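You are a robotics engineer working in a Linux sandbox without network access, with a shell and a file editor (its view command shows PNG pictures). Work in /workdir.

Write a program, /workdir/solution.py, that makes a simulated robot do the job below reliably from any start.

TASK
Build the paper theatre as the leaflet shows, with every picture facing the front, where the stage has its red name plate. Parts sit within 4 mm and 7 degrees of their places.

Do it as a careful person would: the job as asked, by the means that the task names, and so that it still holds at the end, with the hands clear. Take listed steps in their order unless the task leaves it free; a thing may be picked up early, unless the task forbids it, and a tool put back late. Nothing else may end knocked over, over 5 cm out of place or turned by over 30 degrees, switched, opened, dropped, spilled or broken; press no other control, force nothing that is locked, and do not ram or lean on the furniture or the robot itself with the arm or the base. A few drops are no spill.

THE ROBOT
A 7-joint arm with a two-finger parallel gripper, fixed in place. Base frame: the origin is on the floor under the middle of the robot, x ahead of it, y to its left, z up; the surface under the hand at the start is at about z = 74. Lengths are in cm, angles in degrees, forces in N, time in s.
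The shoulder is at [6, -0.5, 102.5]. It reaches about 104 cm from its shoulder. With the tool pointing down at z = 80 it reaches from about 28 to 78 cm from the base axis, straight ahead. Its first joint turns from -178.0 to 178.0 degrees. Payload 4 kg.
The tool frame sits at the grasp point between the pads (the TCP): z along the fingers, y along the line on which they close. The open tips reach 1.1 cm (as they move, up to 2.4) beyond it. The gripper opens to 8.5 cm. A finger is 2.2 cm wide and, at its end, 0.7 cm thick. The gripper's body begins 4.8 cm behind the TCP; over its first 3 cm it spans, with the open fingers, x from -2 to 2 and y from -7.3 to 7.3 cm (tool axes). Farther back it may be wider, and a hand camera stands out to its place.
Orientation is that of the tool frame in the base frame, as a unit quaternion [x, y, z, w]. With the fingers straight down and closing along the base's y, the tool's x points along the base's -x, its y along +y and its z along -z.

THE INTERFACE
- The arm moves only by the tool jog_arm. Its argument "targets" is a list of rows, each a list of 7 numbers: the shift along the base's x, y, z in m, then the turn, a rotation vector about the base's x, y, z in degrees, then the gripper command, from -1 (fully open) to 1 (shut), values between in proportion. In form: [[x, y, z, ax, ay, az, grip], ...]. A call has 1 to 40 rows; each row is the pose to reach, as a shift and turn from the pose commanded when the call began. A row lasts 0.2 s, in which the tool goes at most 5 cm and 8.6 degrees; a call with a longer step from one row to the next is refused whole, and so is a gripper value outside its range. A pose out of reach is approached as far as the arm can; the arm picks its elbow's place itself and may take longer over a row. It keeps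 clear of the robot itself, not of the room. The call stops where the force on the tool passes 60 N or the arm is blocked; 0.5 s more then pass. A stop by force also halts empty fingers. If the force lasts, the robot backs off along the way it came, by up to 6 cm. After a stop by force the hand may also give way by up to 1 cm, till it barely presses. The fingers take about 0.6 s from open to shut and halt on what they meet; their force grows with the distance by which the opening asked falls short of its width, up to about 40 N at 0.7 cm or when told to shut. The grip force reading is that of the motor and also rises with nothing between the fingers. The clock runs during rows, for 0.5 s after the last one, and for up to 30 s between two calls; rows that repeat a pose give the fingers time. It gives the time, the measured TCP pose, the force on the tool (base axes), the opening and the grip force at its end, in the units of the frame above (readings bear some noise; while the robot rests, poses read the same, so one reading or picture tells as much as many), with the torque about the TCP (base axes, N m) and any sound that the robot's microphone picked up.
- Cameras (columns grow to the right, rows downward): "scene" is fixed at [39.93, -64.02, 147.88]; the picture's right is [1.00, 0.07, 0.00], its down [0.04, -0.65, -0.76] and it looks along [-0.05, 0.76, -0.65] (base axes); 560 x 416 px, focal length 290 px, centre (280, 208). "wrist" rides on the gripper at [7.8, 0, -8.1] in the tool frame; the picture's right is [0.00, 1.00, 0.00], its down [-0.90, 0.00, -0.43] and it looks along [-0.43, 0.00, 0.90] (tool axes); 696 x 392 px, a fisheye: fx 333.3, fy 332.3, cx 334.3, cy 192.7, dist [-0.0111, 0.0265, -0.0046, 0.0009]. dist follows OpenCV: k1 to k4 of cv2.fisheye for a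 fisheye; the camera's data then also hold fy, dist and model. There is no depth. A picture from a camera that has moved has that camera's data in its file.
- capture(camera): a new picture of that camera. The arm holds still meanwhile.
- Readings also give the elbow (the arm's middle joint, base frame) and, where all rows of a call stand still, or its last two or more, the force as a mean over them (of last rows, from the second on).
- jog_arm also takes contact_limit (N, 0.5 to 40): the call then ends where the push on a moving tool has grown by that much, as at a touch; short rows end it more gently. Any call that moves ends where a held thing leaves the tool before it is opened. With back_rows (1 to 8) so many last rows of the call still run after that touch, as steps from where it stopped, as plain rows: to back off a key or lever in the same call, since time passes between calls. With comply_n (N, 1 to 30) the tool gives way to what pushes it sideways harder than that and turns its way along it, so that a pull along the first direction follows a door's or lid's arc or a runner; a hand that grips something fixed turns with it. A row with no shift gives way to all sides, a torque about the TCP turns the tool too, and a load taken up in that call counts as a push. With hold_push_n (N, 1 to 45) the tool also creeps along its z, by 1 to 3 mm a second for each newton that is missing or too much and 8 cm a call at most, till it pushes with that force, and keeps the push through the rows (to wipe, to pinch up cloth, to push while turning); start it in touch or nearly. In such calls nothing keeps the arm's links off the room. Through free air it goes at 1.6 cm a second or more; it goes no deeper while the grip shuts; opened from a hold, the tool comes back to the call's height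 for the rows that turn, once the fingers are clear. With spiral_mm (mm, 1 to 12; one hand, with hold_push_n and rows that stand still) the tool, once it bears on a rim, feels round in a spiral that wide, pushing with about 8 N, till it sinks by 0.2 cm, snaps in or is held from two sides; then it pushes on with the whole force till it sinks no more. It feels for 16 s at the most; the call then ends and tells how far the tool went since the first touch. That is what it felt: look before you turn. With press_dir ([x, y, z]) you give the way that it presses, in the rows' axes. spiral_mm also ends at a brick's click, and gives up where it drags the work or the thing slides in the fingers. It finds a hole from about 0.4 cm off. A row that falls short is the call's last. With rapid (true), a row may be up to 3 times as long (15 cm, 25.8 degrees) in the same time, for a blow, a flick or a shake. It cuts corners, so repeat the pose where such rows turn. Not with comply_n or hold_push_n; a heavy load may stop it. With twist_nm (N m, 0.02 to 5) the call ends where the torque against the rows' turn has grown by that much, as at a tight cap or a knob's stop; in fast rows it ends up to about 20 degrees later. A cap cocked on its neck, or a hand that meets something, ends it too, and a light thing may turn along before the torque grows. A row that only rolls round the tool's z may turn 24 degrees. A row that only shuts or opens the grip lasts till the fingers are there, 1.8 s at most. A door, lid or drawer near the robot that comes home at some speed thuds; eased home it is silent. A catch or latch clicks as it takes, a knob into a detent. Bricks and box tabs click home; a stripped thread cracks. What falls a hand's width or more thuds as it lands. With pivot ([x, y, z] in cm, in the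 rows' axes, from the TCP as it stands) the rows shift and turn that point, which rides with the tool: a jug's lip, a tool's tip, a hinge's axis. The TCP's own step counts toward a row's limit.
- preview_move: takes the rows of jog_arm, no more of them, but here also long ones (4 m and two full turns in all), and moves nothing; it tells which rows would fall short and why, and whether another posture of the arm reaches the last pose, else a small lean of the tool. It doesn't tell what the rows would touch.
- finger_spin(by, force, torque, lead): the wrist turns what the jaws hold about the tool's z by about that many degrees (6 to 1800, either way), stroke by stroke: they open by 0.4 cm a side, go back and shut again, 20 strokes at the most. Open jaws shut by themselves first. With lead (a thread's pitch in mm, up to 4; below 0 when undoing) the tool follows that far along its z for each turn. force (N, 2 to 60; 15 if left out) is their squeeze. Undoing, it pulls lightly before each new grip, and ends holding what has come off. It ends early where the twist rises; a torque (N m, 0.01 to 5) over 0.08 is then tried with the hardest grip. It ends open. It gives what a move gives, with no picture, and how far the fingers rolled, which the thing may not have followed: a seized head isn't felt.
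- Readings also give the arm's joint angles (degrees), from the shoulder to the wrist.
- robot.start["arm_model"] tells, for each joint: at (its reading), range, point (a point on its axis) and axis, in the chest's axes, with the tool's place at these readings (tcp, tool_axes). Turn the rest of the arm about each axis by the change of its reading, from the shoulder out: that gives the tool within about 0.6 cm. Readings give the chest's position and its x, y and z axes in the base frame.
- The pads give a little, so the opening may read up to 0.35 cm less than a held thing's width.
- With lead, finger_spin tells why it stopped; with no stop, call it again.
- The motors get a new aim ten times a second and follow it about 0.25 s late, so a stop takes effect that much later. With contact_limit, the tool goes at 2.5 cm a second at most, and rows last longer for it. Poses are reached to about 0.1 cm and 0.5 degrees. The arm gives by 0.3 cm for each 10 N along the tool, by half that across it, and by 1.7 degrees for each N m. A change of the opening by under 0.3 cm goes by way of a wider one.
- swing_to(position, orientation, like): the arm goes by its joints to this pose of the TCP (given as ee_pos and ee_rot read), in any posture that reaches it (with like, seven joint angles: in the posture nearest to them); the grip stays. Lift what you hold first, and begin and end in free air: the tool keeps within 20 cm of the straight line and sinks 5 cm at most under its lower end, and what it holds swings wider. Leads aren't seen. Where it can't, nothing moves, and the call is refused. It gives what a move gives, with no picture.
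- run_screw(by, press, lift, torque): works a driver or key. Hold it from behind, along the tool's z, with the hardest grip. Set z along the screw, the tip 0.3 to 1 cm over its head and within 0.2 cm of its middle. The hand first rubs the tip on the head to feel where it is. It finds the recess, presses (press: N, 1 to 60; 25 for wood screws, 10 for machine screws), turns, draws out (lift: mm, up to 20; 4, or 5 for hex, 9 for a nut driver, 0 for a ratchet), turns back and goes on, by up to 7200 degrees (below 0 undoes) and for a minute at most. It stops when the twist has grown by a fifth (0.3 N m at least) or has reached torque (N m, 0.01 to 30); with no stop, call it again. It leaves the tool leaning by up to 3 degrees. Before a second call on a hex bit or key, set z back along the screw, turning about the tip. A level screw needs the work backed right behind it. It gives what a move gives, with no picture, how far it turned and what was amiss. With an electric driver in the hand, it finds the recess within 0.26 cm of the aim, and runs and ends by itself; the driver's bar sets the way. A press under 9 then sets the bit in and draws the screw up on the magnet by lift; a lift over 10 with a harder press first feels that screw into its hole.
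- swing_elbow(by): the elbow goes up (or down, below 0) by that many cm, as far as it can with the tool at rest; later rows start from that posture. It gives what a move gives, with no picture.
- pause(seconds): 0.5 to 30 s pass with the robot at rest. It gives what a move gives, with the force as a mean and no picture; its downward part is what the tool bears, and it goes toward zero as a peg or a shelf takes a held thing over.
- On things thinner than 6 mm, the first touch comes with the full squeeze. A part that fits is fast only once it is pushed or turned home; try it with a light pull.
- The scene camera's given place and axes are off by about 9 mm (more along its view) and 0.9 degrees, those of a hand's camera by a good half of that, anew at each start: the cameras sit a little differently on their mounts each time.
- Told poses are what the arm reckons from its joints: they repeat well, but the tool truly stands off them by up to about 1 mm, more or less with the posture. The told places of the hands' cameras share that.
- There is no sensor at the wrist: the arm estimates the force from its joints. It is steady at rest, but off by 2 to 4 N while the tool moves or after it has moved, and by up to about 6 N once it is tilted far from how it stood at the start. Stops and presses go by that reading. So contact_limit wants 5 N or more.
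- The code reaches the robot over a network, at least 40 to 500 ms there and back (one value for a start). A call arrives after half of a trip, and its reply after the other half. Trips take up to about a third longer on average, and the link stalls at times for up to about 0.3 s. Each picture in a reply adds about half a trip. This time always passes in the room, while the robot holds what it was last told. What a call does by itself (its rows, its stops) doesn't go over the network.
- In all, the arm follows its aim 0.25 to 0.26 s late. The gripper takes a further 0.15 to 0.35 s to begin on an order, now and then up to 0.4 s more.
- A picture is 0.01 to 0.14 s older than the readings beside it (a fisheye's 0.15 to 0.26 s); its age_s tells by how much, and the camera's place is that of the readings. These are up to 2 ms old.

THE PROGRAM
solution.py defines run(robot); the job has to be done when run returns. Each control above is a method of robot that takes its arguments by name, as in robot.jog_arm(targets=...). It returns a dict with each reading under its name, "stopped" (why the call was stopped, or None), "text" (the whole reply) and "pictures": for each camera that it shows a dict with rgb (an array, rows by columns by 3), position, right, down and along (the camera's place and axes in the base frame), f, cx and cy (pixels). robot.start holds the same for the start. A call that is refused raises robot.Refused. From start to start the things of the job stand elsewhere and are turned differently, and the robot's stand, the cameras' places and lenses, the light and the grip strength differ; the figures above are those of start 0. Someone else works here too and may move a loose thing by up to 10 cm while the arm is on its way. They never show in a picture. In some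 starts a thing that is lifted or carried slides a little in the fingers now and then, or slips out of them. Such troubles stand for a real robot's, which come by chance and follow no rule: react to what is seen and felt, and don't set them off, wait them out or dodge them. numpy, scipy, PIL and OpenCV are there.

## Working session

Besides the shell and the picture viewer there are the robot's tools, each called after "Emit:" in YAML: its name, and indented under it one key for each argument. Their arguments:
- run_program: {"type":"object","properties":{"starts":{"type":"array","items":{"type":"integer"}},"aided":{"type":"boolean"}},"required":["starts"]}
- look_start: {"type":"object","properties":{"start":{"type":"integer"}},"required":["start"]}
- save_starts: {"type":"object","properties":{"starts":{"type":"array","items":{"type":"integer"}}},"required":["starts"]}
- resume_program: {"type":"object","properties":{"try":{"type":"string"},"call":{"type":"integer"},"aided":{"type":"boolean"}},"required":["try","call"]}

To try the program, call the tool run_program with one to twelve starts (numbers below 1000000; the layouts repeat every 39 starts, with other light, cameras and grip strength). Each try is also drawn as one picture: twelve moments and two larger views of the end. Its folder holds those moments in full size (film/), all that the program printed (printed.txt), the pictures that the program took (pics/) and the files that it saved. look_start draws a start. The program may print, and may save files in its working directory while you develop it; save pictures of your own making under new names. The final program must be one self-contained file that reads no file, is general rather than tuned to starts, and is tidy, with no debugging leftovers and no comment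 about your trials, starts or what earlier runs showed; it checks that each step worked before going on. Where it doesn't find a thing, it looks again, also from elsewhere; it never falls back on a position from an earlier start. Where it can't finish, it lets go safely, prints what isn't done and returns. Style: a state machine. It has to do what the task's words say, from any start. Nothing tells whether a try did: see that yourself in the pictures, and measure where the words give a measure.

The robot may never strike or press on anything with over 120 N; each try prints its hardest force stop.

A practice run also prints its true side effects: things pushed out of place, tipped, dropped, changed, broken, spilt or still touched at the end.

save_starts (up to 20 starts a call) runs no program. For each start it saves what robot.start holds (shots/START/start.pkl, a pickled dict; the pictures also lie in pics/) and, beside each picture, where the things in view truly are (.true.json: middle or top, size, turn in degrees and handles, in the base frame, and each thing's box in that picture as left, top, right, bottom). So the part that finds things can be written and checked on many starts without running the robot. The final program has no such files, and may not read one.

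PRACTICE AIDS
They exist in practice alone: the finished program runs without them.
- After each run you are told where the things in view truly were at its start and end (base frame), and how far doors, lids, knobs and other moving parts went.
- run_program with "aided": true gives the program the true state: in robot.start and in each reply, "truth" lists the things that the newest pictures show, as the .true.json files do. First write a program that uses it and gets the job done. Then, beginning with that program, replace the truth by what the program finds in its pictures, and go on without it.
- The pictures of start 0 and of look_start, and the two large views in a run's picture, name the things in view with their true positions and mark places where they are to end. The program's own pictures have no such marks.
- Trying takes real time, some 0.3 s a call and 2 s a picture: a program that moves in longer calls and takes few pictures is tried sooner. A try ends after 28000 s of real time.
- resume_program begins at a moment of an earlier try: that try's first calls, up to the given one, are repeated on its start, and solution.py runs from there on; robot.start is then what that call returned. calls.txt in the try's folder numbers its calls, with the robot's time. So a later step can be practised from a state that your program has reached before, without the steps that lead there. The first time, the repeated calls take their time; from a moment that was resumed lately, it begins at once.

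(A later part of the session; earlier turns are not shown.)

```bash
cd /workdir; wc -l src/*.py; cat build.sh rs.sh; cat src/a_core.py src/b_kit.py
```

```text
    65 src/a_core.py
   347 src/b_kit.py
   290 src/c_vision.py
   189 src/d_arm.py
   191 src/e_find.py
   202 src/e_stray.py
   266 src/f_plan.py
   132 src/f_stray.py
   540 src/g_job.py
  2222 total
#!/bin/bash
# usage: build.sh [extra files]  -> solution.py
cd /workdir && cat src/[a-y]_*.py "$@" > solution.py && python3 -m py_compile solution.py
#!/bin/bash
# usage: rs.sh run call -> build a resume driver
cd /workdir && printf "\nRUN='$1'; _N0=$2\n" > v/cfg.py && ./build.sh v/cfg.py ${3:-ex6.py} z_dev.py
from collections import Counter
from functools import cache
from itertools import product

import cv2
import numpy as np
from scipy.ndimage import gaussian_filter1d, maximum_filter1d, uniform_filter1d
from scipy.spatial import cKDTree
from scipy.spatial.transform import Rotation

# ------------------------------------------------------------------ poses
# A pose is a 4 x 4 matrix.  Lengths are in cm, angles in degrees.


def pose(shift=(0, 0, 0), turn=(0, 0, 0)):
    """The pose with this shift and this rotation vector."""
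    T = np.eye(4)
    T[:3, :3] = cv2.Rodrigues(np.radians(np.asarray(turn, float)))[0]
    T[:3, 3] = shift
    return T


def flat(x, y, z, yaw):
    return pose((x, y, z), (0, 0, yaw))


def inv(T):
    out = np.eye(4)
    out[:3, :3] = T[:3, :3].T
    out[:3, 3] = -T[:3, :3].T @ T[:3, 3]
    return out


def at(T, points):
    return np.asarray(points, float) @ T[:3, :3].T + T[:3, 3]


def turn_of(T):
    return Rotation.from_matrix(T[:3, :3]).as_rotvec(degrees=True)


def yaw_of(T):
    return float(np.degrees(np.arctan2(T[1, 0], T[0, 0])))


def wrap(angle):
    return (angle + 180) % 360 - 180


def heading(angle):
    return np.array([np.cos(np.radians(angle)), np.sin(np.radians(angle))])


def unit(v):
    v = np.asarray(v, float)
    return v / (np.linalg.norm(v, axis=-1, keepdims=True) + 1e-12)


def bilinear(image, uv):
    """The image's values at these pixel places, for any shape of uv."""
    spots = np.asarray(uv, np.float32).reshape(-1, 2)
    count = len(spots)
    spots = np.pad(spots, ((0, -count % 512 + 512), (0, 0))).reshape(-1, 512, 2)
    values = cv2.remap(image, spots, None, cv2.INTER_LINEAR, borderMode=cv2.BORDER_REPLICATE)
    return values.reshape(-1, *image.shape[2:])[:count].reshape(np.shape(uv)[:-1] + image.shape[2:])


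# ------------------------------------------------------------------ shapes


class Prism:
    """An outline in the x-z plane, drawn out along y and set at `place` in its owner's frame."""

    CELL = 0.05
    RIM = 2.0

    def __init__(self, outline, thickness, place=None):
        outline = np.array(outline, float)
        ahead = np.roll(outline, -1, 0)
        if np.sum(outline[:, 0] * ahead[:, 1] - ahead[:, 0] * outline[:, 1]) < 0:
            outline = outline[::-1]
        self.outline = outline
        self.place = np.eye(4) if place is None else place
        self.low = np.insert(outline.min(0), 1, -thickness / 2)
        self.high = np.insert(outline.max(0), 1, thickness / 2)
        self.corners = np.array(list(product(*zip(self.low, self.high))))
        self.field = None if len(outline) == 4 else self._field()

    def _cells(self, xz):
        return (xz - self.low[::2] + self.RIM) / self.CELL

    def _field(self):
        columns, rows = np.ceil(self._cells(self.high[::2] + self.RIM)).astype(int) + 1
        mask = np.zeros((rows, columns), np.uint8)
        cv2.fillPoly(mask, [np.round(self._cells(self.outline) * 16).astype(np.int32)], 1, shift=4)
        outside, inside = (cv2.distanceTransform(m, cv2.DIST_L2, 5) for m in (1 - mask, mask))
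        return (outside - inside) * self.CELL

    def inplane(self, points):
        """Signed distance of points from the outline, seen along y."""
        return bilinear(self.field, self._cells(points[..., ::2]))

    def distance(self, points):
        """Signed distance of points, given in the prism's own frame."""
        gaps = np.maximum(self.low - points, points - self.high)
        if self.field is not None:
            beyond = np.linalg.norm(np.maximum(gaps[..., ::2], 0), axis=-1)
            inplane = self.inplane(points)
            gaps = np.stack([np.where(beyond > 0, np.maximum(inplane, beyond), inplane), gaps[..., 1]], -1)
        return np.linalg.norm(np.maximum(gaps, 0), axis=-1) + np.minimum(gaps.max(-1), 0)

    def blocks(self, eye, points, margin):
        """Which of the sight lines from the eye to the points pass through the prism."""
        span = points - eye
        span = np.where(np.abs(span) < 1e-9, 1e-9, span)
        a, b = (self.low - margin - eye) / span, (self.high + margin - eye) / span
        enter = np.maximum(np.minimum(a, b).max(1), 0)
        leave = np.minimum(np.maximum(a, b).min(1), 1 - (0.3 + 2 * margin) / np.linalg.norm(span, axis=1))
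        hit = enter < leave
        if self.field is not None and hit.any():
            steps = enter[hit, None] + (leave - enter)[hit, None] * np.linspace(0, 1, 7)
            probes = eye + steps[..., None] * span[hit, None]
            hit[hit] = (self.inplane(probes) < margin).any(1)
        return hit

    def edges(self, step, faces_only=False):
        """Sample points of the edges, as rows for `line`."""
        rows = []
        corners = np.insert(self.outline, 1, 0, axis=1)
        sides = np.roll(corners, -1, 0) - corners
        normals = unit(np.cross((0, -1, 0), -sides))
        for i, (corner, side, normal) in enumerate(zip(corners, sides, normals)):
            for y in (self.low[1], self.high[1]):
                start, face = corner + (0, y, 0), (0, np.sign(y), 0)
                rows.append(line(start, start + side, step, face, face if faces_only else normal))
            if not faces_only and np.cross(sides[i - 1], side)[1] < 0:
                rows.append(line(corner + (0, self.low[1], 0), corner + (0, self.high[1], 0), step,
                                 normal, normals[i - 1]))
        return shifted(self.place, np.concatenate(rows))


def box(x, y, z):
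    """A block that spans these three ranges."""
    outline = [(x[0], z[0]), (x[1], z[0]), (x[1], z[1]), (x[0], z[1])]
    return Prism(outline, abs(y[1] - y[0]), pose((0, (y[0] + y[1]) / 2, 0)))


def line(start, end, step, face=(0, 0, 1), other_face=(0, 0, 1), groove=False):
    """Samples of an edge.  Each holds its place, its direction, the normals of the two faces
    that meet there, and whether it is a dark groove rather than a step in colour."""
    start, end = np.array(start, float), np.array(end, float)
    count = int(round(np.linalg.norm(end - start) / step))
    rows = np.zeros((count, 5, 3))
    rows[:, 0] = start + (end - start) * (np.arange(count)[:, None] + 0.5) / max(count, 1)
    rows[:, 1], rows[:, 2], rows[:, 3], rows[:, 4] = unit(end - start), face, other_face, groove
    return rows


def shifted(T, edges):
    out = edges.copy()
    out[:, :4] = edges[:, :4] @ T[:3, :3].T
    out[:, 0] += T[:3, 3]
    return out


class Thing:
    """A rigid thing.  It stands in the room, or rides on a carrier (a board, the stage, the hand)."""

    def __init__(self, name, solids, edges):
        self.name, self.solids, self.edges = name, solids, edges
        self.carrier = None
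        self.local = None

    @property
    def pose(self):
        if self.local is None or self.carrier is None:
            return self.local
        base = self.carrier.pose
        return None if base is None else base @ self.local

    def put(self, T, carrier=None):
        self.carrier = carrier
        self.local = T if carrier is None else inv(carrier.pose) @ T

    def placed_solids(self):
        return [(solid, self.pose @ solid.place) for solid in self.solids]


def top_of(thing):
    return at(thing.pose, thing.solids[0].corners)[:, 2].max()


# ------------------------------------------------------------------ the kit
# Stage, boards and cards share their axes: x to the right as seen from the front, y to the
# back, z up.  A card's origin is the middle of its tab's lower edge.  A beam's origin is its
# middle, and its x runs from the end with the crest's slot to the far end.

TABLE_Z = 74.0
STAGE_SIZE = (20.8, 16.8, 2.6)
BOARD_SIZE = (24.0, 26.0, 0.8)
HOLDER_HEIGHT = 1.1
CARD_THICKNESS = 0.2
TAB = 1.4
WING_TOP = 12.4
BEAM_SIZE = (14.2, 1.2, 2.2)
BEAM_NOTCHES = (-5.7, 0.1, 2.9, 5.7)
BEAM_SLOT = -4.3
NOTCH_DEPTH = 1.0
SLOT_DEPTH = 0.85
CREST_TAB = 0.6
BEAM_X, BEAM_Y = 8.2, 1.3
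LEAFLET_SIZE = (42.0, 30.6)
LEAFLET_SLOPE = 60.0
LEAFLET_PICTURES = [(-15.2, 22.2, 4.4), (-5.1, 21.8, 4.2), (5.1, 21.8, 4.4), (15.4, 22.2, 2.8), (-15.2, 13.3, 2.8),
                    (-5.1, 13.4, 3.0), (5.1, 13.3, 3.2), (15.3, 13.0, 2.8), (-15.2, 4.7, 2.9), (-2.6, 4.8, 3.6),
                    (12.7, 5.0, 4.3)]


def mirrored(half):
    return half + [(-x, z) for x, z in half[::-1] if x]


def tab_side(half_width):
    return [(half_width - 0.25, 0), (half_width, 0.25), (half_width, TAB)]


def tabbed(body, half_width):
    """The outline of a body, given from its right shoulder round to its left one, with its tab."""
    return tab_side(half_width) + body + [(-x, z) for x, z in tab_side(half_width)[::-1]]


def flipped(outline):
    return [(-x, z) for x, z in outline]


def top_with_beam_seats(half_width):
    return [(half_width, 12.8), (9.15, 12.8), (8.9, WING_TOP), (7.5, WING_TOP), (7.25, 12.8)]


FOUNTAIN = tabbed(mirrored([(2.03, TAB), (2.03, 2.5), (1.9, 2.65), (1.88, 3.9), (1.7, 4.9), (1.35, 5.8),
                            (0.95, 6.45), (0.5, 6.78), (0, 6.88)]), 1.2)
ARMCHAIR = tabbed(mirrored([(1.72, TAB), (1.8, 2.25), (1.72, 2.65), (1.95, 3.15), (2.05, 4.05), (1.9, 4.5),
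                            (1.52, 4.7), (1.48, 5.35), (1.2, 5.95), (0.65, 6.3), (0, 6.4)]), 1.2)
URN = tabbed(mirrored([(1.7, TAB), (1.7, 1.88), (0.6, 1.88), (0.5, 2.1), (1.1, 2.65), (1.35, 3.9), (1.7, 4.45),
                       (1.8, 5.05), (1.6, 5.65), (1.1, 6.1), (0.5, 6.3), (0, 6.35)]), 1.2)
DANCER = tabbed([(1.7, TAB), (1.7, 1.88), (0.3, 1.88), (0.3, 2.4), (1.25, 3.1), (1.2, 3.5), (0.95, 3.8)]
                + mirrored([(1.6, 4.05), (1.8, 4.45), (1.55, 4.85), (0.55, 5.15), (0.6, 5.9), (1.15, 6.65),
                            (0.6, 7.65), (0.3, 7.8)])
                + [(-0.45, 3.7), (-0.45, 1.88), (-1.7, 1.88), (-1.7, TAB)], 1.2)
LAMPS = [(x + 0.92 * np.cos(a), 2.83 + 0.92 * np.sin(a))
         for x in (5.4, 2.7, 0, -2.7, -5.4) for a in np.linspace(0.05, np.pi - 0.05, 6)]
FOOTLIGHTS = tabbed([(6.6, TAB), (6.6, 2.88)] + LAMPS + [(-6.6, 2.88), (-6.6, TAB)], 4.5)
BACKDROP = tabbed(mirrored([(9.5, TAB)] + top_with_beam_seats(9.5)), 6.0)
TREE = tabbed([(1.6, TAB), (2.05, 2.0), (2.2, 2.7), (1.95, 3.4), (1.4, 3.85), (0.7, 3.98), (-0.2, 3.6), (-0.2, 5.8),
               (0.4, 6.1), (0.7, 6.7), (0.65, 7.25), (1.5, 7.7), (1.85, 8.5), (1.8, 9.25), (2.6, 9.75),
               (2.95, 10.7), (2.7, 11.65), (2.1, 12.2), (1.4, WING_TOP), (-2.22, WING_TOP), (-2.22, TAB)], 1.6)
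COLUMN = tabbed([(1.62, TAB), (1.62, 2.8), (1.02, 2.8), (1.02, 10.2), (1.82, 11.2), (1.82, WING_TOP),
                 (-2.2, WING_TOP), (-2.2, TAB)], 1.6)
ARCH = mirrored([(3.0, 10.65), (5.5, 9.35), (6.8, 7.1), (6.8, TAB), (7.1, TAB), (7.1, 0.25), (7.35, 0), (9.05, 0),
                 (9.3, 0.25), (9.3, TAB), (9.8, TAB)] + top_with_beam_seats(9.8))
CREST = mirrored([(7.25, 0), (7.58, CREST_TAB), (9.4, CREST_TAB), (9.4, 2.1), (2.2, 3.8), (1.25, 4.8)])

# In the leaflet's order: name, outline, board, place on the board, length of its holder,
# place on the stage, and the middle and length of each of its slots there.
FIGURES, SCENERY = "figure board", "scenery board"
CARD_TABLE = [
    ("fountain", FOUNTAIN, FIGURES, (-1.0, -8.5), 3.6, (0.0, 4.2), [(0, 2.4)]),
    ("armchair", ARMCHAIR, FIGURES, (-7.4, -8.5), 3.6, (-2.6, 1.4), [(0, 2.4)]),
    ("flower urn", URN, FIGURES, (-1.0, -2.5), 3.6, (2.6, 1.4), [(0, 2.4)]),
    ("footlights", FOOTLIGHTS, FIGURES, (-4.2, 3.5), 10.2, (0.0, -7.2), [(0, 9.0)]),
    ("dancer", DANCER, FIGURES, (-7.4, -2.5), 3.6, (0.0, -1.6), [(0, 2.4)]),
    ("backdrop", BACKDROP, SCENERY, (0.0, 10.2), 13.2, (0.0, 7.0), [(0, 12.0)]),
    ("left tree", TREE, SCENERY, (-5.5, -3.4), 4.4, (-7.2, 4.2), [(0, 3.2)]),
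    ("right tree", flipped(TREE), SCENERY, (5.5, -3.4), 4.4, (7.2, 4.2), [(0, 3.2)]),
    ("left column", COLUMN, SCENERY, (-5.5, -10.2), 4.4, (-7.2, 1.4), [(0, 3.2)]),
    ("right column", flipped(COLUMN), SCENERY, (5.5, -10.2), 4.4, (7.2, 1.4), [(0, 3.2)]),
    ("arch", ARCH, SCENERY, (0.0, 3.4), 19.8, (0.0, -4.4), [(-8.2, 2.2), (8.2, 2.2)]),
    ("crest", CREST, FIGURES, (0.0, 10.0), 12.0, (0.0, BEAM_Y + BEAM_SLOT), []),
]
BEAM_Z = STAGE_SIZE[2] - TAB + WING_TOP - NOTCH_DEPTH + BEAM_SIZE[2] / 2


def slab(size):
    return box((-size[0] / 2, size[0] / 2), (-size[1] / 2, size[1] / 2), (0, size[2]))


class Slot:
    """A slot that holds a card upright.  `floor` is the pose of the middle of its floor on its carrier."""

    def __init__(self, x, y, top, length, depth):
        self.floor, self.length, self.depth = pose((x, y, top - depth)), length + 0.1, depth
        self.groove = line((x - length / 2 + 0.2, y, top - 0.12), (x + length / 2 - 0.2, y, top - 0.12), 0.4, groove=True)


def make_card(name, outline, board, rack, holder, seat, tabs):
    solid = Prism(outline, CARD_THICKNESS)
    edges = solid.edges(0.45, faces_only=True)
    card = Thing(name, [solid], edges[edges[:, 0, 2] > TAB + 0.05])
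    card.outline = solid.edges(0.3, faces_only=True)
    card.faces = [pose((0, side * CARD_THICKNESS / 2, 0), (-90 * side, 0, 0)) for side in (-1, 1)]
    card.symmetric = np.allclose(sorted(solid.outline[:, 0]), sorted(-solid.outline[:, 0]))
    grid = np.array(list(product(np.arange(-10, 10, 0.25), [0], np.arange(0, 13, 0.25))))
    card.spots = grid[solid.inplane(grid) < -0.2]
    card.board = board
    card.rack = pose((*rack, BOARD_SIZE[2]))
    card.holder = box((rack[0] - holder / 2, rack[0] + holder / 2), (rack[1] - 0.81, rack[1] + 0.81),
                      (BOARD_SIZE[2], BOARD_SIZE[2] + HOLDER_HEIGHT))
    card.rack_slots = [Slot(rack[0] + x, rack[1], BOARD_SIZE[2] + HOLDER_HEIGHT, length, HOLDER_HEIGHT)
                       for x, length in tabs or [(0, holder)]]
    card.seat_slots = [Slot(seat[0] + x, seat[1], STAGE_SIZE[2], length, TAB) for x, length in tabs]
    card.seat = pose((*seat, STAGE_SIZE[2] - TAB if tabs else BEAM_Z + BEAM_SIZE[2] / 2 - SLOT_DEPTH - CREST_TAB))
    card.seat_depth = TAB if tabs else SLOT_DEPTH
    return card


def make_beam(name):
    end, side, top = np.array(BEAM_SIZE) / 2
    block = box((-end, end), (-side, side), (-top, top))
    edges = block.edges(0.1)
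    beam = Thing(name, [block], edges[(np.abs(edges[:, 1, 0]) < 0.5) | (np.arange(len(edges)) % 4 == 0)])
    cuts = [(x, -1, NOTCH_DEPTH) for x in BEAM_NOTCHES] + [(BEAM_SLOT, 1, SLOT_DEPTH)]
    grooves = [line((x, y * side, z * (top - 0.3)), (x, y * side, z * (top - depth + 0.1)), 0.1, (0, y, 0), (0, y, 0), True)
               for x, z, depth in cuts for y in (-1, 1)]
    grooves += [line((x, 0.2 - side, z * (top - 0.1)), (x, side - 0.2, z * (top - 0.1)), 0.1, (0, 0, z), (0, 0, z), True)
                for x, z, depth in cuts]
    beam.grooves, beam.slot = np.concatenate(grooves), grooves[-1]
    beam.outline = block.edges(0.3)
    beam.faces = [pose((0, 0, top)), pose((0, -side, 0), (90, 0, 0))]
    return beam


def make_leaflet(margin=1.2):
    """The leaflet with a margin round it.  Its origin is the middle of its lower edge, on the table."""
    width, height = LEAFLET_SIZE
    side = width / 2 + margin
    outline = [(-side, 0), (side, 0), (side, height + margin), (-side, height + margin)]
    return Thing("leaflet", [Prism(outline, 2 * margin, pose(turn=(LEAFLET_SLOPE - 90, 0, 0)))], None)


class World:
    """What the robot believes about the things of the job."""

    def __init__(self):
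        self.cards = [make_card(*row) for row in CARD_TABLE]
        self.card = {card.name: card for card in self.cards}
        self.crest = self.card["crest"]
        self.stage = Thing("stage", [slab(STAGE_SIZE)], slab(STAGE_SIZE).edges(0.4))
        self.boards = {}
        for name in (FIGURES, SCENERY):
            own = [card for card in self.cards if card.board == name]
            solids = [slab(BOARD_SIZE)] + [card.holder for card in own]
            board = self.boards[name] = Thing(name, solids, np.concatenate([s.edges(0.6) for s in solids]))
            for card in own:
                card.board = card.carrier = board
                card.local = card.rack
        self.beams = [make_beam("first beam"), make_beam("second beam")]
        self.leaflet = make_leaflet()
        self.table = Thing("table", [], None)
        self.table.put(np.eye(4))
        self.slabs, self.parts = [self.stage, *self.boards.values()], self.cards + self.beams
        self.things = [*self.slabs, *self.parts, self.leaflet]

    def slots(self):
        """Every slot, with its carrier and the card that it is meant for."""
        return [(slot, carrier, card) for card in self.cards
                for carrier, slots in ((self.stage, card.seat_slots), (card.board, card.rack_slots)) for slot in slots]

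    def solids(self, but=()):
        return [pair for thing in self.things if thing.pose is not None and thing not in but
                for pair in thing.placed_solids()]

    def riders(self, thing):
        return [other for other in self.things if other.carrier is thing]

    def hiders(self, thing):
        """A function that gives all solids as they would stand with this thing at a pose."""
        riders = self.riders(thing)
        others = self.solids(but=[thing, *riders])
        own = [(solid, solid.place) for solid in thing.solids]
        own += [(solid, rider.local @ solid.place) for rider in riders for solid in rider.solids]
        return lambda T: others + [(solid, T @ place) for solid, place in own]

    def edges(self, thing):
        """The edges that show where the stage or a board is, in its own frame."""
        rows = [thing.edges] + [shifted(rider.local, rider.edges) for rider in self.riders(thing)]
        if thing is self.stage:
            rows += [slot.groove for card in self.cards if card.carrier is not thing for slot in card.seat_slots]
        return np.concatenate(rows)


# ------------------------------------------------------------------ the hand

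FULL_OPENING = 8.53


def tip_reach(opening):
    """How far the finger tips stand beyond the TCP."""
    return np.sqrt(5.715 ** 2 - (opening / 2 - 0.52) ** 2) - 3.28


PALM = ((-2.0, 2.0), (-4.0, 4.0), (-9.0, -4.8))
WRIST_BLOCKS = [((-4.2, 4.2), (-4.2, 4.2), (-24.0, -8.0)), ((3.0, 10.0), (-2.0, 2.0), (-12.0, -7.0)),
                ((3.0, 8.8), (-4.8, 4.8), (-18.0, -13.0)), ((-6.2, -3.0), (-2.0, 2.0), (-13.0, -8.0))]


def finger_blocks(opening):
    """Both fingers with their links, as blocks in the tool frame: ranges of x, y and z."""
    half, tip = opening / 2, tip_reach(opening)
    knuckles = np.linspace((half + 2.55, tip - 5.1), (5.55 + 0.08 * opening, -6.3 - 0.28 * opening), 4)
    blocks = [((-1.1, 1.1), (half, half + 0.7), (tip - 1.2, tip)), ((-1.1, 1.1), (half, half + 1.25), (tip - 4.6, tip - 0.9))]
    blocks += [((-1.9, 1.9), (y - 2.5, y + 0.7), (z - 1.3, z + 0.7)) for y, z in knuckles]
    return blocks + [(x, (-y[1], -y[0]), z) for x, y, z in blocks]
```

```bash
cd /workdir; cat src/g_job.py
```

```text
# ------------------------------------------------------------------ the job


class Unfinished(Exception):
    """The job cannot go on."""


class Moved(Exception):
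    """A thing is not where it was seen before."""


def camera_pose(eye, yaw, lean=(0, 0)):
    """The tool's pose that puts the wrist camera at this place."""
    T = tool_pose((0, 0, 0), yaw, lean)
    return pose(np.asarray(eye) - at(T, told_mount()[:3, 3])) @ T


def round_shoulder(radius, angle, z):
    return np.append(SHOULDER[:2] + radius * heading(angle), z)


def middle_of(thing):
    return at(thing.pose @ thing.solids[0].place, thing.solids[0].corners).mean(0)[:2]


SURVEYS = [[camera_pose(round_shoulder(36, angle, 126), angle - 25) for angle in (62, 36, 10, -18)],
           [camera_pose(round_shoulder(33, angle, 114), angle - 15) for angle in (-35, -10, 15, 40, 65)],
           [camera_pose(round_shoulder(46, angle, 126), angle - 180, 25 * heading(angle)) for angle in (62, 36, 10, -18)]]
SEARCH_GRID = [round_shoulder(radius, angle, 0)[:2] for radius in (45, 63) for angle in range(-40, 61, 20)]

# Where to aim at one try after another: along a slot and across it.
CARD_AIMS = [(0, 0), (0, 0), (0, 0.15), (0, -0.15), (0.45, 0), (-0.45, 0), (0.9, 0), (-0.9, 0), (0, 0.32), (0, -0.32),
             (1.35, 0), (-1.35, 0), (0.45, 0.15), (-0.45, 0.15), (0.45, -0.15), (-0.45, -0.15), (0, 0.5), (0, -0.5)]
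BEAM_AIMS = [(0, 0), (0, 0.25), (0, -0.25), (0.2, 0), (-0.2, 0), (0, 0.45), (0, -0.45)]


class Job:
    """The state machine.  Each state is a method that does its step, checks it and returns the next state."""

    def __init__(self, robot):
        self.arm, self.world = Arm(robot), World()
        for card in self.world.cards:
            card.grasps = face_grasps(card)
        first, second = self.world.beams
        first.grasps = second.grasps = beam_grasps(first)
        self.views, self.tries = [], Counter()
        self.lost = {}
        self.calibrated = self.goal_seen = False
        self.transfer = self.held = self.origin = self.failure = None
        self.misses = 0

    # ---------------------------------------------------------- getting about

    def count(self, what, limit):
        """Counts a try and gives how many came before it.  Too many end the job."""
        self.tries[what] += 1
        if self.tries[what] > limit:
            raise Unfinished(f"could not {what}")
        return self.tries[what] - 1

    def safe_height(self, T):
        """The TCP's height at which the hand, turned like this, and its load pass over everything."""
        world, tops = self.world, [TABLE_Z + 14.0]
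        for solid, place in world.solids(but=[world.leaflet, self.held]):
            tops.append(at(place, solid.corners)[:, 2].max())
        points = hand_cloud(2.0)[0]
        if self.held:
            points = np.concatenate([points, at(self.held.local, self.held.solids[0].corners)])
        return max(tops) + 2.5 + T[2, 3] - at(T, points)[:, 2].min()

    def overhead(self, T):
        """The way from a pose straight up to the safe height."""
        line = plumb_line(T, self.safe_height(T)) or [within_reach(T, 0.5)]
        return plumb_line(T, self.safe_height(line[-1])) or line

    def travel(self, T):
        """Climbs, and crosses over to above this pose."""
        climb, end = self.overhead(self.arm.pose), self.overhead(T)[-1]
        self.arm.move(*climb, climb[-1], end)
        self.arm.lift_elbow()

    def descend(self, T):
        line = [P for P in plumb_line(T, self.arm.pose[2, 3] - 1.0)[::-1] if P[2, 3] > T[2, 3] + 1.0]
        self.arm.move(*line, within_reach(T))

    def withdraw(self):
        """Takes the hand up and back toward the robot."""
        here = self.arm.pose
        home = turned_like(here, round_shoulder(42, bearing(here), max(here[2, 3], 96)))
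        self.travel(home)
        self.arm.move(raised(home, max(112 - home[2, 3], 0)))

    def look_round(self, place):
        """Pictures of a place from all sides.  They also set right the stage and the boards near it."""
        arm, world, views = self.arm, self.world, []
        obstacles, yaws = Obstacles(world, self.held), bearing(tool_pose((*place, 97), 0)) - np.arange(30, 360, 60)
        for yaw in yaws if arm.reading["joint angles"][6] > 0 else yaws[::-1]:
            T = self.overhead(camera_pose((*(place - 13 * heading(yaw)), TABLE_Z + 32), yaw))[-1]
            while obstacles.clearance(within_reach(T, 0.6), FULL_OPENING) < 0.55:
                T = raised(T, 2.0)
            if not views:
                self.travel(T)
                if not self.held:
                    arm.set_fingers(FULL_OPENING)
            arm.move(within_reach(T, 0.6))
            views.append(arm.look())
        for slab in world.slabs:
            if np.linalg.norm(middle_of(slab) - place) < 30:
                found = refit(world, slab, views, 1.0)
                if convincing(found):
                    slab.put(found.pose)
        return views

    def locate(self, slab, view, focus):
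        """Corrects the pose of the stage or a board by a picture, and tells whether that showed it."""
        for shift in (0, 2.5):
            found = refit(self.world, slab, [view], shift, focus)
            if convincing(found):
                slab.put(found.pose)
                return True
        return False

    # ---------------------------------------------------------- getting to know the table

    def survey(self):
        attempt = self.count("find all the parts", 2 * len(SURVEYS))
        first, *others = SURVEYS[attempt % len(SURVEYS)]
        self.withdraw()
        self.arm.set_fingers(0)
        self.arm.swing(first)
        self.arm.move(first)
        self.views = [self.arm.look()] + self.views[:4 * bool(attempt % len(SURVEYS))]
        for T in others:
            self.arm.move(T)
            self.views.insert(0, self.arm.look())
        return self.find_parts if self.calibrated else self.calibrate_camera

    def calibrate_camera(self):
        arm, world, stage, close = self.arm, self.world, self.world.stage, []
        found = find_slab(world, stage, self.views, calibrated=False)
        if found.match < 0.55:
            return self.survey
        stage.put(found.pose)
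        x, y = stage.pose[:2, 3]
        angle = bearing(tool_pose((x, y, 90), 0))
        self.travel(tool_pose((x, y, 93), angle - 45))
        for z, opening, yaws in ((93, FULL_OPENING, (-45, -135, -225, -315)), (84, 1.0, (-315, -225, -135, -45))):
            arm.set_fingers(opening)
            for yaw in yaws:
                arm.move(within_reach(tool_pose((x, y, z), angle + yaw), 0.6))
                close.append(arm.look())
                if len(close) == 4 and find_slab(world, stage, close, calibrated=False).match < 0.5:
                    return self.survey
        found = calibrate(arm.mount, world.edges(stage), stage.pose, close + self.views, world.hiders(stage))
        if found.match < 0.62:
            arm.mount[:] = told_mount()
            return self.survey
        stage.put(found.pose)
        self.views += close[:4]
        self.calibrated = True
        return self.find_parts

    def find_parts(self):
        world, views = self.world, self.views
        for slab in world.slabs:
            found = Fit(None) if slab.pose is None else refit(world, slab, nearest(views, slab.pose[:3, 3], 3), 2.0)
            if not convincing(found):
                found = find_slab(world, slab, views)
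            if found.match < 0.48:
                return self.survey
            slab.put(raised(found.pose, TABLE_Z - found.pose[2, 3]))
        world.leaflet.put(find_leaflet(world, views).pose)
        for beam in world.beams:
            if beam.pose is None:
                found = find_beam(world, beam, views)
                if found.match < 0.4:
                    return self.survey
                beam.put(found.pose)
        return self.choose

    # ---------------------------------------------------------- picking up

    def choose(self):
        if self.failure:
            return self.finish
        if self.lost:
            return self.search
        if all(part.carrier is self.world.stage for part in self.world.parts):
            return self.inspect
        self.transfer = next_transfer(self.world)
        if self.transfer:
            return self.approach
        self.count("find room for the hand at the next part", 2)
        for part in self.world.parts:
            if part.carrier in (None, self.world.table):
                self.lose(part)
        return self.search if self.lost else self.survey

    def sight(self, thing, views):
        """Corrects the pose of the thing to be picked up by the latest pictures."""
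        world = self.world
        if thing in world.beams:
            found = refit_beam(world, thing, views)
            if not convincing(found, 0.4):
                raise Moved(thing)
            thing.put(found.pose, thing.carrier)
        elif thing.carrier is world.table:
            found = refit_stray(world, thing, views, (0.3, 0.1, 0.3, 0.5, 3.0, 0.5))
            if convincing(found, 0.6):
                thing.put(found.pose, thing.carrier)
        elif not self.locate(thing.carrier, views[-1], thing.local[:3, 3]):
            raise Moved(thing.carrier)

    def approach(self):
        thing, grasp, arm = self.transfer.thing, self.transfer.grasp, self.arm
        self.count(f"pick up the {thing.name}", 16)
        planned = thing.pose
        self.travel(planned @ grasp.entry)
        arm.set_fingers(self.transfer.pick_opening)
        views = [arm.look()]
        self.sight(thing, views)
        if np.linalg.norm(at(thing.pose, thing.solids[0].corners) - at(planned, thing.solids[0].corners), axis=1).max() > 1.0:
            return self.choose
        T = thing.pose @ grasp.entry
        if thing.carrier is self.world.table:
            self.descend(backed_off(thing, T, self.transfer.pick_opening))
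        else:
            self.descend(raised(T, top_of(thing) + 1.0 - at(T, (0, 0, 2.4))[2]))
        self.sight(thing, views + [arm.look()])
        return self.grip

    def grip(self):
        thing, grasp, arm = self.transfer.thing, self.transfer.grasp, self.arm
        T, tips = thing.pose @ grasp.entry, (0, 0, 2.0)
        back = arm.pose[:3, 3] - T[:3, 3] if thing.carrier is self.world.table else (0, 0, arm.pose[2, 3] - T[2, 3])
        way = [arm.followable(within_reach(pose(part * np.array(back)) @ T), tips) for part in (0.85, 0.4, 0)]
        if grasp.on_rim:
            least, most = self.pinch_rims(way), grasp.width + 1.0
        elif arm.feel(*way):
            arm.set_fingers(0)
            least, most = 0.45 * grasp.width, grasp.width + 0.35
        else:
            raise Blocked()
        if not least < arm.width < most:
            arm.set_fingers(max(self.transfer.pick_opening, arm.width + 0.8))
            self.distrust_grasp()
            raise Moved(thing)
        shift = (inv(arm.pose) @ T)[:3, 3] * (1, 0, 1)
        self.origin, self.held, self.misses = (thing.carrier, thing.local, arm.pose), thing, 0
        thing.carrier, thing.local, arm.least_width = arm, pose(shift) @ inv(grasp.tool), least
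        return self.lift

    def pinch_rims(self, way):
        """Finds the ground by touch and shuts the fingers gently along it.  Gives the least width that shows a hold."""
        arm, width, T = self.arm, self.transfer.grasp.width, way[-1]
        arm.feel(*way, raised(T, -0.8), limit=7.0, step=0.25)
        if arm.pose[2, 3] > T[2, 3] + 0.3:
            raise Blocked()
        growth = (tip_reach(width) - tip_reach(arm.width)) * -T[2, 2]
        arm.move(raised(arm.pose, max(growth - 0.04, T[2, 3] - 0.3 - arm.pose[2, 3], 0)))
        arm.set_fingers(*[width + 0.35] * 2, *[width - 0.55] * 3)
        return width - 0.43

    def distrust_grasp(self):
        """Has a loose card taken in another way next time."""
        thing, failed = self.transfer.thing, self.transfer.grasp
        for grasp in thing.grasps if thing.carrier is self.world.table else ():
            if np.linalg.norm((grasp.tool - failed.tool)[:3, 3]) < 0.7:
                grasp.cost += 2.5

    def lift(self):
        arm, (carrier, place, _) = self.arm, self.origin
        arm.move(within_reach(raised(arm.pose, 2.0)), step=0.5)
        view = arm.look()
        if carrier in self.world.slabs and self.held in self.world.cards:
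            found = refit(self.world, carrier, [view], focus=place[:3, 3])
            if found.match < 0.35 or found.pose[2, 3] > TABLE_Z + 0.6:
                return self.lower_back
        return self.carry if self.check_hold(view) and self.hold_suits() else self.lower_back

    def check_hold(self, view):
        """Corrects how the held thing sits in the hand, where the camera can see that.  Tells whether all is well."""
        thing = self.held
        if thing in self.world.cards and not self.transfer.grasp.on_rim:
            return True
        found = refit_held(self.world, thing, view)
        if found.match > 0.45:
            thing.local = inv(view.tool) @ found.pose
        return found.match > 0.45 or self.tries[f"pick up the {thing.name}"] % 3 == 0

    def hold_suits(self):
        """Whether the hand has room at the goal, with the thing held as it is."""
        transfer, tool = self.transfer, inv(self.held.local)
        change = inv(transfer.grasp.tool) @ tool
        if np.linalg.norm(change[:3, 3]) < 0.8 and np.linalg.norm(turn_of(change)) < 8:
            return True
        obstacles = Obstacles(self.world, self.held)
        cost, opening = berth(transfer.goal.pose @ tool, transfer.grasp.width, RELEASE_SLACKS, obstacles)
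        transfer.release_opening = opening or transfer.release_opening
        return np.isfinite(cost)

    # ---------------------------------------------------------- setting down

    def target(self):
        """Where the held thing is to go, in its carrier's frame, as things stand and after the misses so far."""
        world, goal, local = self.world, self.transfer.goal, self.transfer.goal.local
        if self.held is world.crest and goal.final:
            left, right = sorted((at(beam.local, (BEAM_SLOT, 0, 0)) for beam in world.beams), key=lambda slot: slot[0])
            between = flat(*(left + right)[:2] / 2, 0, np.degrees(np.arctan2(*(right - left)[1::-1])))
            local = between @ pose(-local[:3, 3] * (1, 1, 0)) @ local
        return pose((*self.aims()[self.misses], 0)) @ local

    def aims(self):
        return BEAM_AIMS if self.held in self.world.beams else CARD_AIMS

    def tool_at(self, local, height=0.0):
        """The tool's pose that has the held thing this high over a pose in its carrier's frame."""
        T = raised(self.transfer.goal.carrier.pose @ local @ inv(self.held.local), height)
        return self.arm.followable(within_reach(T), self.held.local[:3, 3])

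    def look_at_goal(self):
        goal, view = self.transfer.goal, self.arm.look()
        self.check_hold(view)
        self.goal_seen = goal.carrier is self.world.table or self.locate(goal.carrier, view, goal.local[:3, 3])

    def carry(self):
        goal = self.transfer.goal
        self.travel(goal.pose @ inv(self.held.local))
        self.look_at_goal()
        if goal.depth and not self.goal_seen and self.count(f"see where the {self.held.name} goes", 12) % 2 == 0:
            raise Moved(goal.carrier)
        if not self.hold_suits():
            return self.put_back
        self.descend(self.tool_at(self.target(), goal.depth + 3.0))
        return self.align

    def align(self):
        depth = self.transfer.goal.depth
        for gap in (0.8, 0.35) if depth else (0.8,):
            self.look_at_goal()
            if not self.arm.feel(self.tool_at(self.target(), depth + gap)):
                return self.note_miss if depth else self.release
        self.look_at_goal()
        return self.insert if depth else self.set_down

    def set_down(self):
        self.arm.feel(self.tool_at(self.target(), -0.4), limit=6.0, step=0.25)
        return self.release

    def insert(self):
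        arm, thing, goal, target = self.arm, self.held, self.transfer.goal, self.target()
        way = [self.tool_at(pose((0, across, 0)) @ target, goal.depth + height)
               for across, height in ((0, 0.1), (0, -0.03), (0.11, -0.1), (-0.11, -0.2), (0.11, -0.3), (0, -0.42))]
        arm.feel(*way, self.tool_at(target, -0.1), limit=11.0, step=0.25)
        short = thing.pose[2, 3] - (goal.carrier.pose @ target)[2, 3]
        if short > max(goal.depth - 0.6, 0.35):
            return self.note_miss
        if goal.final and (thing in self.world.beams or thing is self.world.crest):
            arm.feel(self.tool_at(goal.local, max(short, 0) + 0.1), step=0.15)
        return self.release

    def note_miss(self):
        arm, transfer = self.arm, self.transfer
        arm.move(within_reach(raised(arm.pose, 2.2)), step=0.7)
        self.misses += 1
        if self.misses == len(self.aims()):
            return self.put_back
        if not self.goal_seen:
            return self.carry
        unseen = self.held in self.world.cards and not transfer.grasp.on_rim
        return self.gauge if unseen and self.misses % 5 == 1 else self.align

    def gauge(self):
        """Touches down beside the slot, to learn how far the card has slid in the fingers."""
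        arm, card, goal = self.arm, self.held, self.transfer.goal
        beside, surface = pose((0, -0.55, 0)) @ self.target(), goal.pose[2, 3] + goal.depth
        arm.feel(self.tool_at(beside, card.pose[2, 3] - goal.pose[2, 3]))
        if not arm.feel(self.tool_at(beside, goal.depth - 1.0), limit=7.0, step=0.25):
            card.put(raised(card.pose, surface - card.pose[2, 3]), arm)
        arm.move(self.tool_at(beside, goal.depth + 1.5), step=0.7)
        return self.align

    def let_go(self, opening, carrier, local):
        """Opens the fingers in two steps, so that the thing stays as it stands, and lifts them clear of it."""
        arm, thing = self.arm, self.held
        self.held, arm.least_width = None, 0.0
        loose = max(arm.width, self.transfer.grasp.width) + 0.35
        thing.carrier, thing.local = carrier, local
        arm.set_fingers(loose, loose, loose, max(opening, loose + 0.35))
        if self.transfer.grasp.on_rim:
            arm.move(within_reach(backed_off(thing, arm.pose, arm.width)), step=1.0)
        arm.move(*plumb_line(arm.pose, max(top_of(thing) + 4.5, arm.pose[2, 3] + 1.0)), step=2.0)

    def release(self):
        world, transfer, thing = self.world, self.transfer, self.held
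        stray = self.origin[0] is world.table
        self.let_go(transfer.release_opening, transfer.goal.carrier, transfer.goal.local)
        if stray:
            return self.lose(thing)
        return self.verify if transfer.goal.final else self.choose

    def verify(self):
        arm, world, stage, thing = self.arm, self.world, self.world.stage, self.transfer.thing
        near_side = np.sign(at(inv(stage.pose), SHOULDER)[:2] - thing.local[:2, 3])
        aside = near_side * ((5, 0) if thing in world.beams else (0, 8))
        for place in (thing.local[:2, 3] + aside, thing.local[:2, 3] - aside):
            self.travel(turned_like(arm.pose, at(stage.pose, (*place, 16))))
            view = arm.look()
            self.locate(stage, view, (*place, 8))
            found = refit_seated(world, thing, [view])
            if found.count > 12 and found.match > 0.55:
                thing.put(found.pose, stage)
                return self.choose
        return self.lose(thing)

    # ---------------------------------------------------------- mishaps

    def lose(self, thing, places=()):
        """Has a thing searched for: at these places or where it should be, and then all over the table."""
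        places = list(places) or [middle_of(thing)]
        self.lost[thing] = places + sorted(SEARCH_GRID, key=lambda place: np.linalg.norm(place - places[0]))
        return self.search

    def search(self):
        world, (thing, places) = self.world, next(iter(self.lost.items()))
        if not places:
            raise Unfinished(f"could not find the {thing.name}")
        self.count(f"keep track of the {thing.name}", 40)
        place = places.pop(0)
        found = find_again(world, thing, self.look_round(place), place)
        if found.match < 0.5:
            return self.search
        if thing in world.slabs:
            thing.put(found.pose)
        else:
            settle(world, thing, found.pose)
        if np.linalg.norm(middle_of(thing) - place) > 9:
            places.insert(0, middle_of(thing))
            return self.search
        del self.lost[thing]
        return self.carry if self.held else self.choose

    def note_slip(self):
        """The thing has fallen somewhere on the way from where it was taken."""
        thing, self.held = self.held, None
        here, origin = self.arm.pose[:2, 3], self.origin[2][:2, 3]
        length = np.linalg.norm(origin - here)
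        thing.put(None)
        self.lost.clear()
        places = [here + unit(origin - here) * min(back, length) for back in np.arange(4, length + 18, 18)]
        return self.lose(thing, places + [self.transfer.goal.pose[:2, 3]])

    def retreat(self):
        """After a touch where none was expected, the hand goes up and the step is begun anew."""
        arm = self.arm
        self.count("move freely", 10)
        if not self.held and arm.width < 1.0:
            arm.set_fingers(1.2)
        arm.move(within_reach(raised(arm.pose, 2.0)), step=1.0)
        if self.lost:
            return self.search
        if self.held:
            return self.carry
        if not self.transfer:
            return self.survey
        thing = self.transfer.thing
        self.distrust_grasp()
        return self.lose(thing.board if thing in self.world.cards and thing.carrier is thing.board else thing)

    def put_back(self):
        """Takes the held thing back to where it was picked up."""
        self.travel(self.origin[2])
        self.descend(raised(self.origin[2], 4.0))
        return self.lower_back

    def lower_back(self):
        thing, (carrier, local, tool) = self.held, self.origin
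        self.arm.feel(tool, limit=8.0, step=0.35)
        self.let_go(self.transfer.pick_opening, carrier, local)
        self.lose(thing)
        return self.choose

    # ---------------------------------------------------------- the end

    def inspect(self):
        """A last look from all round, at the parts that only rest on others."""
        world = self.world
        self.count("keep the roof on", 3)
        views = self.look_round(middle_of(world.stage))
        for part in (*world.beams, world.crest):
            if refit_seated(world, part, views).match < 0.4:
                self.lose(part)
        return self.search if self.lost else self.finish

    def give_up(self):
        """Puts back what is held or, failing that, lets go of it where it touches something."""
        arm = self.arm
        self.lost.clear()
        self.tries["give up"] += 1
        if self.held and self.tries["give up"] == 1:
            return self.put_back
        if self.held:
            self.held.put(None)
            self.held, arm.least_width = None, 0.0
            arm.feel(raised(arm.pose, TABLE_Z + 2.4 - arm.pose[2, 3]), limit=6.0)
            arm.set_fingers(arm.width + 1.5)
        return self.finish

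    def finish(self):
        world = self.world
        try:
            self.withdraw()
        except (Blocked, self.arm.robot.Refused):
            print("The hand could not be taken clear.")
        left = [part.name for part in world.parts if part.carrier is not world.stage]
        if self.failure:
            print(f"Stopped: {self.failure}. Not in place: {', '.join(left) or 'nothing that is known'}.")
        else:
            print("The theatre is built.")

    def work(self, state):
        while state:
            try:
                state = state()
            except Slipped:
                state = self.note_slip
            except Moved as moved:
                state = self.lose(*moved.args)
            except (Blocked, self.arm.robot.Refused):
                state = self.retreat
            except Unfinished as reason:
                self.failure = self.failure or reason
                state = self.give_up


def run(robot):
    job = Job(robot)
    job.work(job.survey)
```

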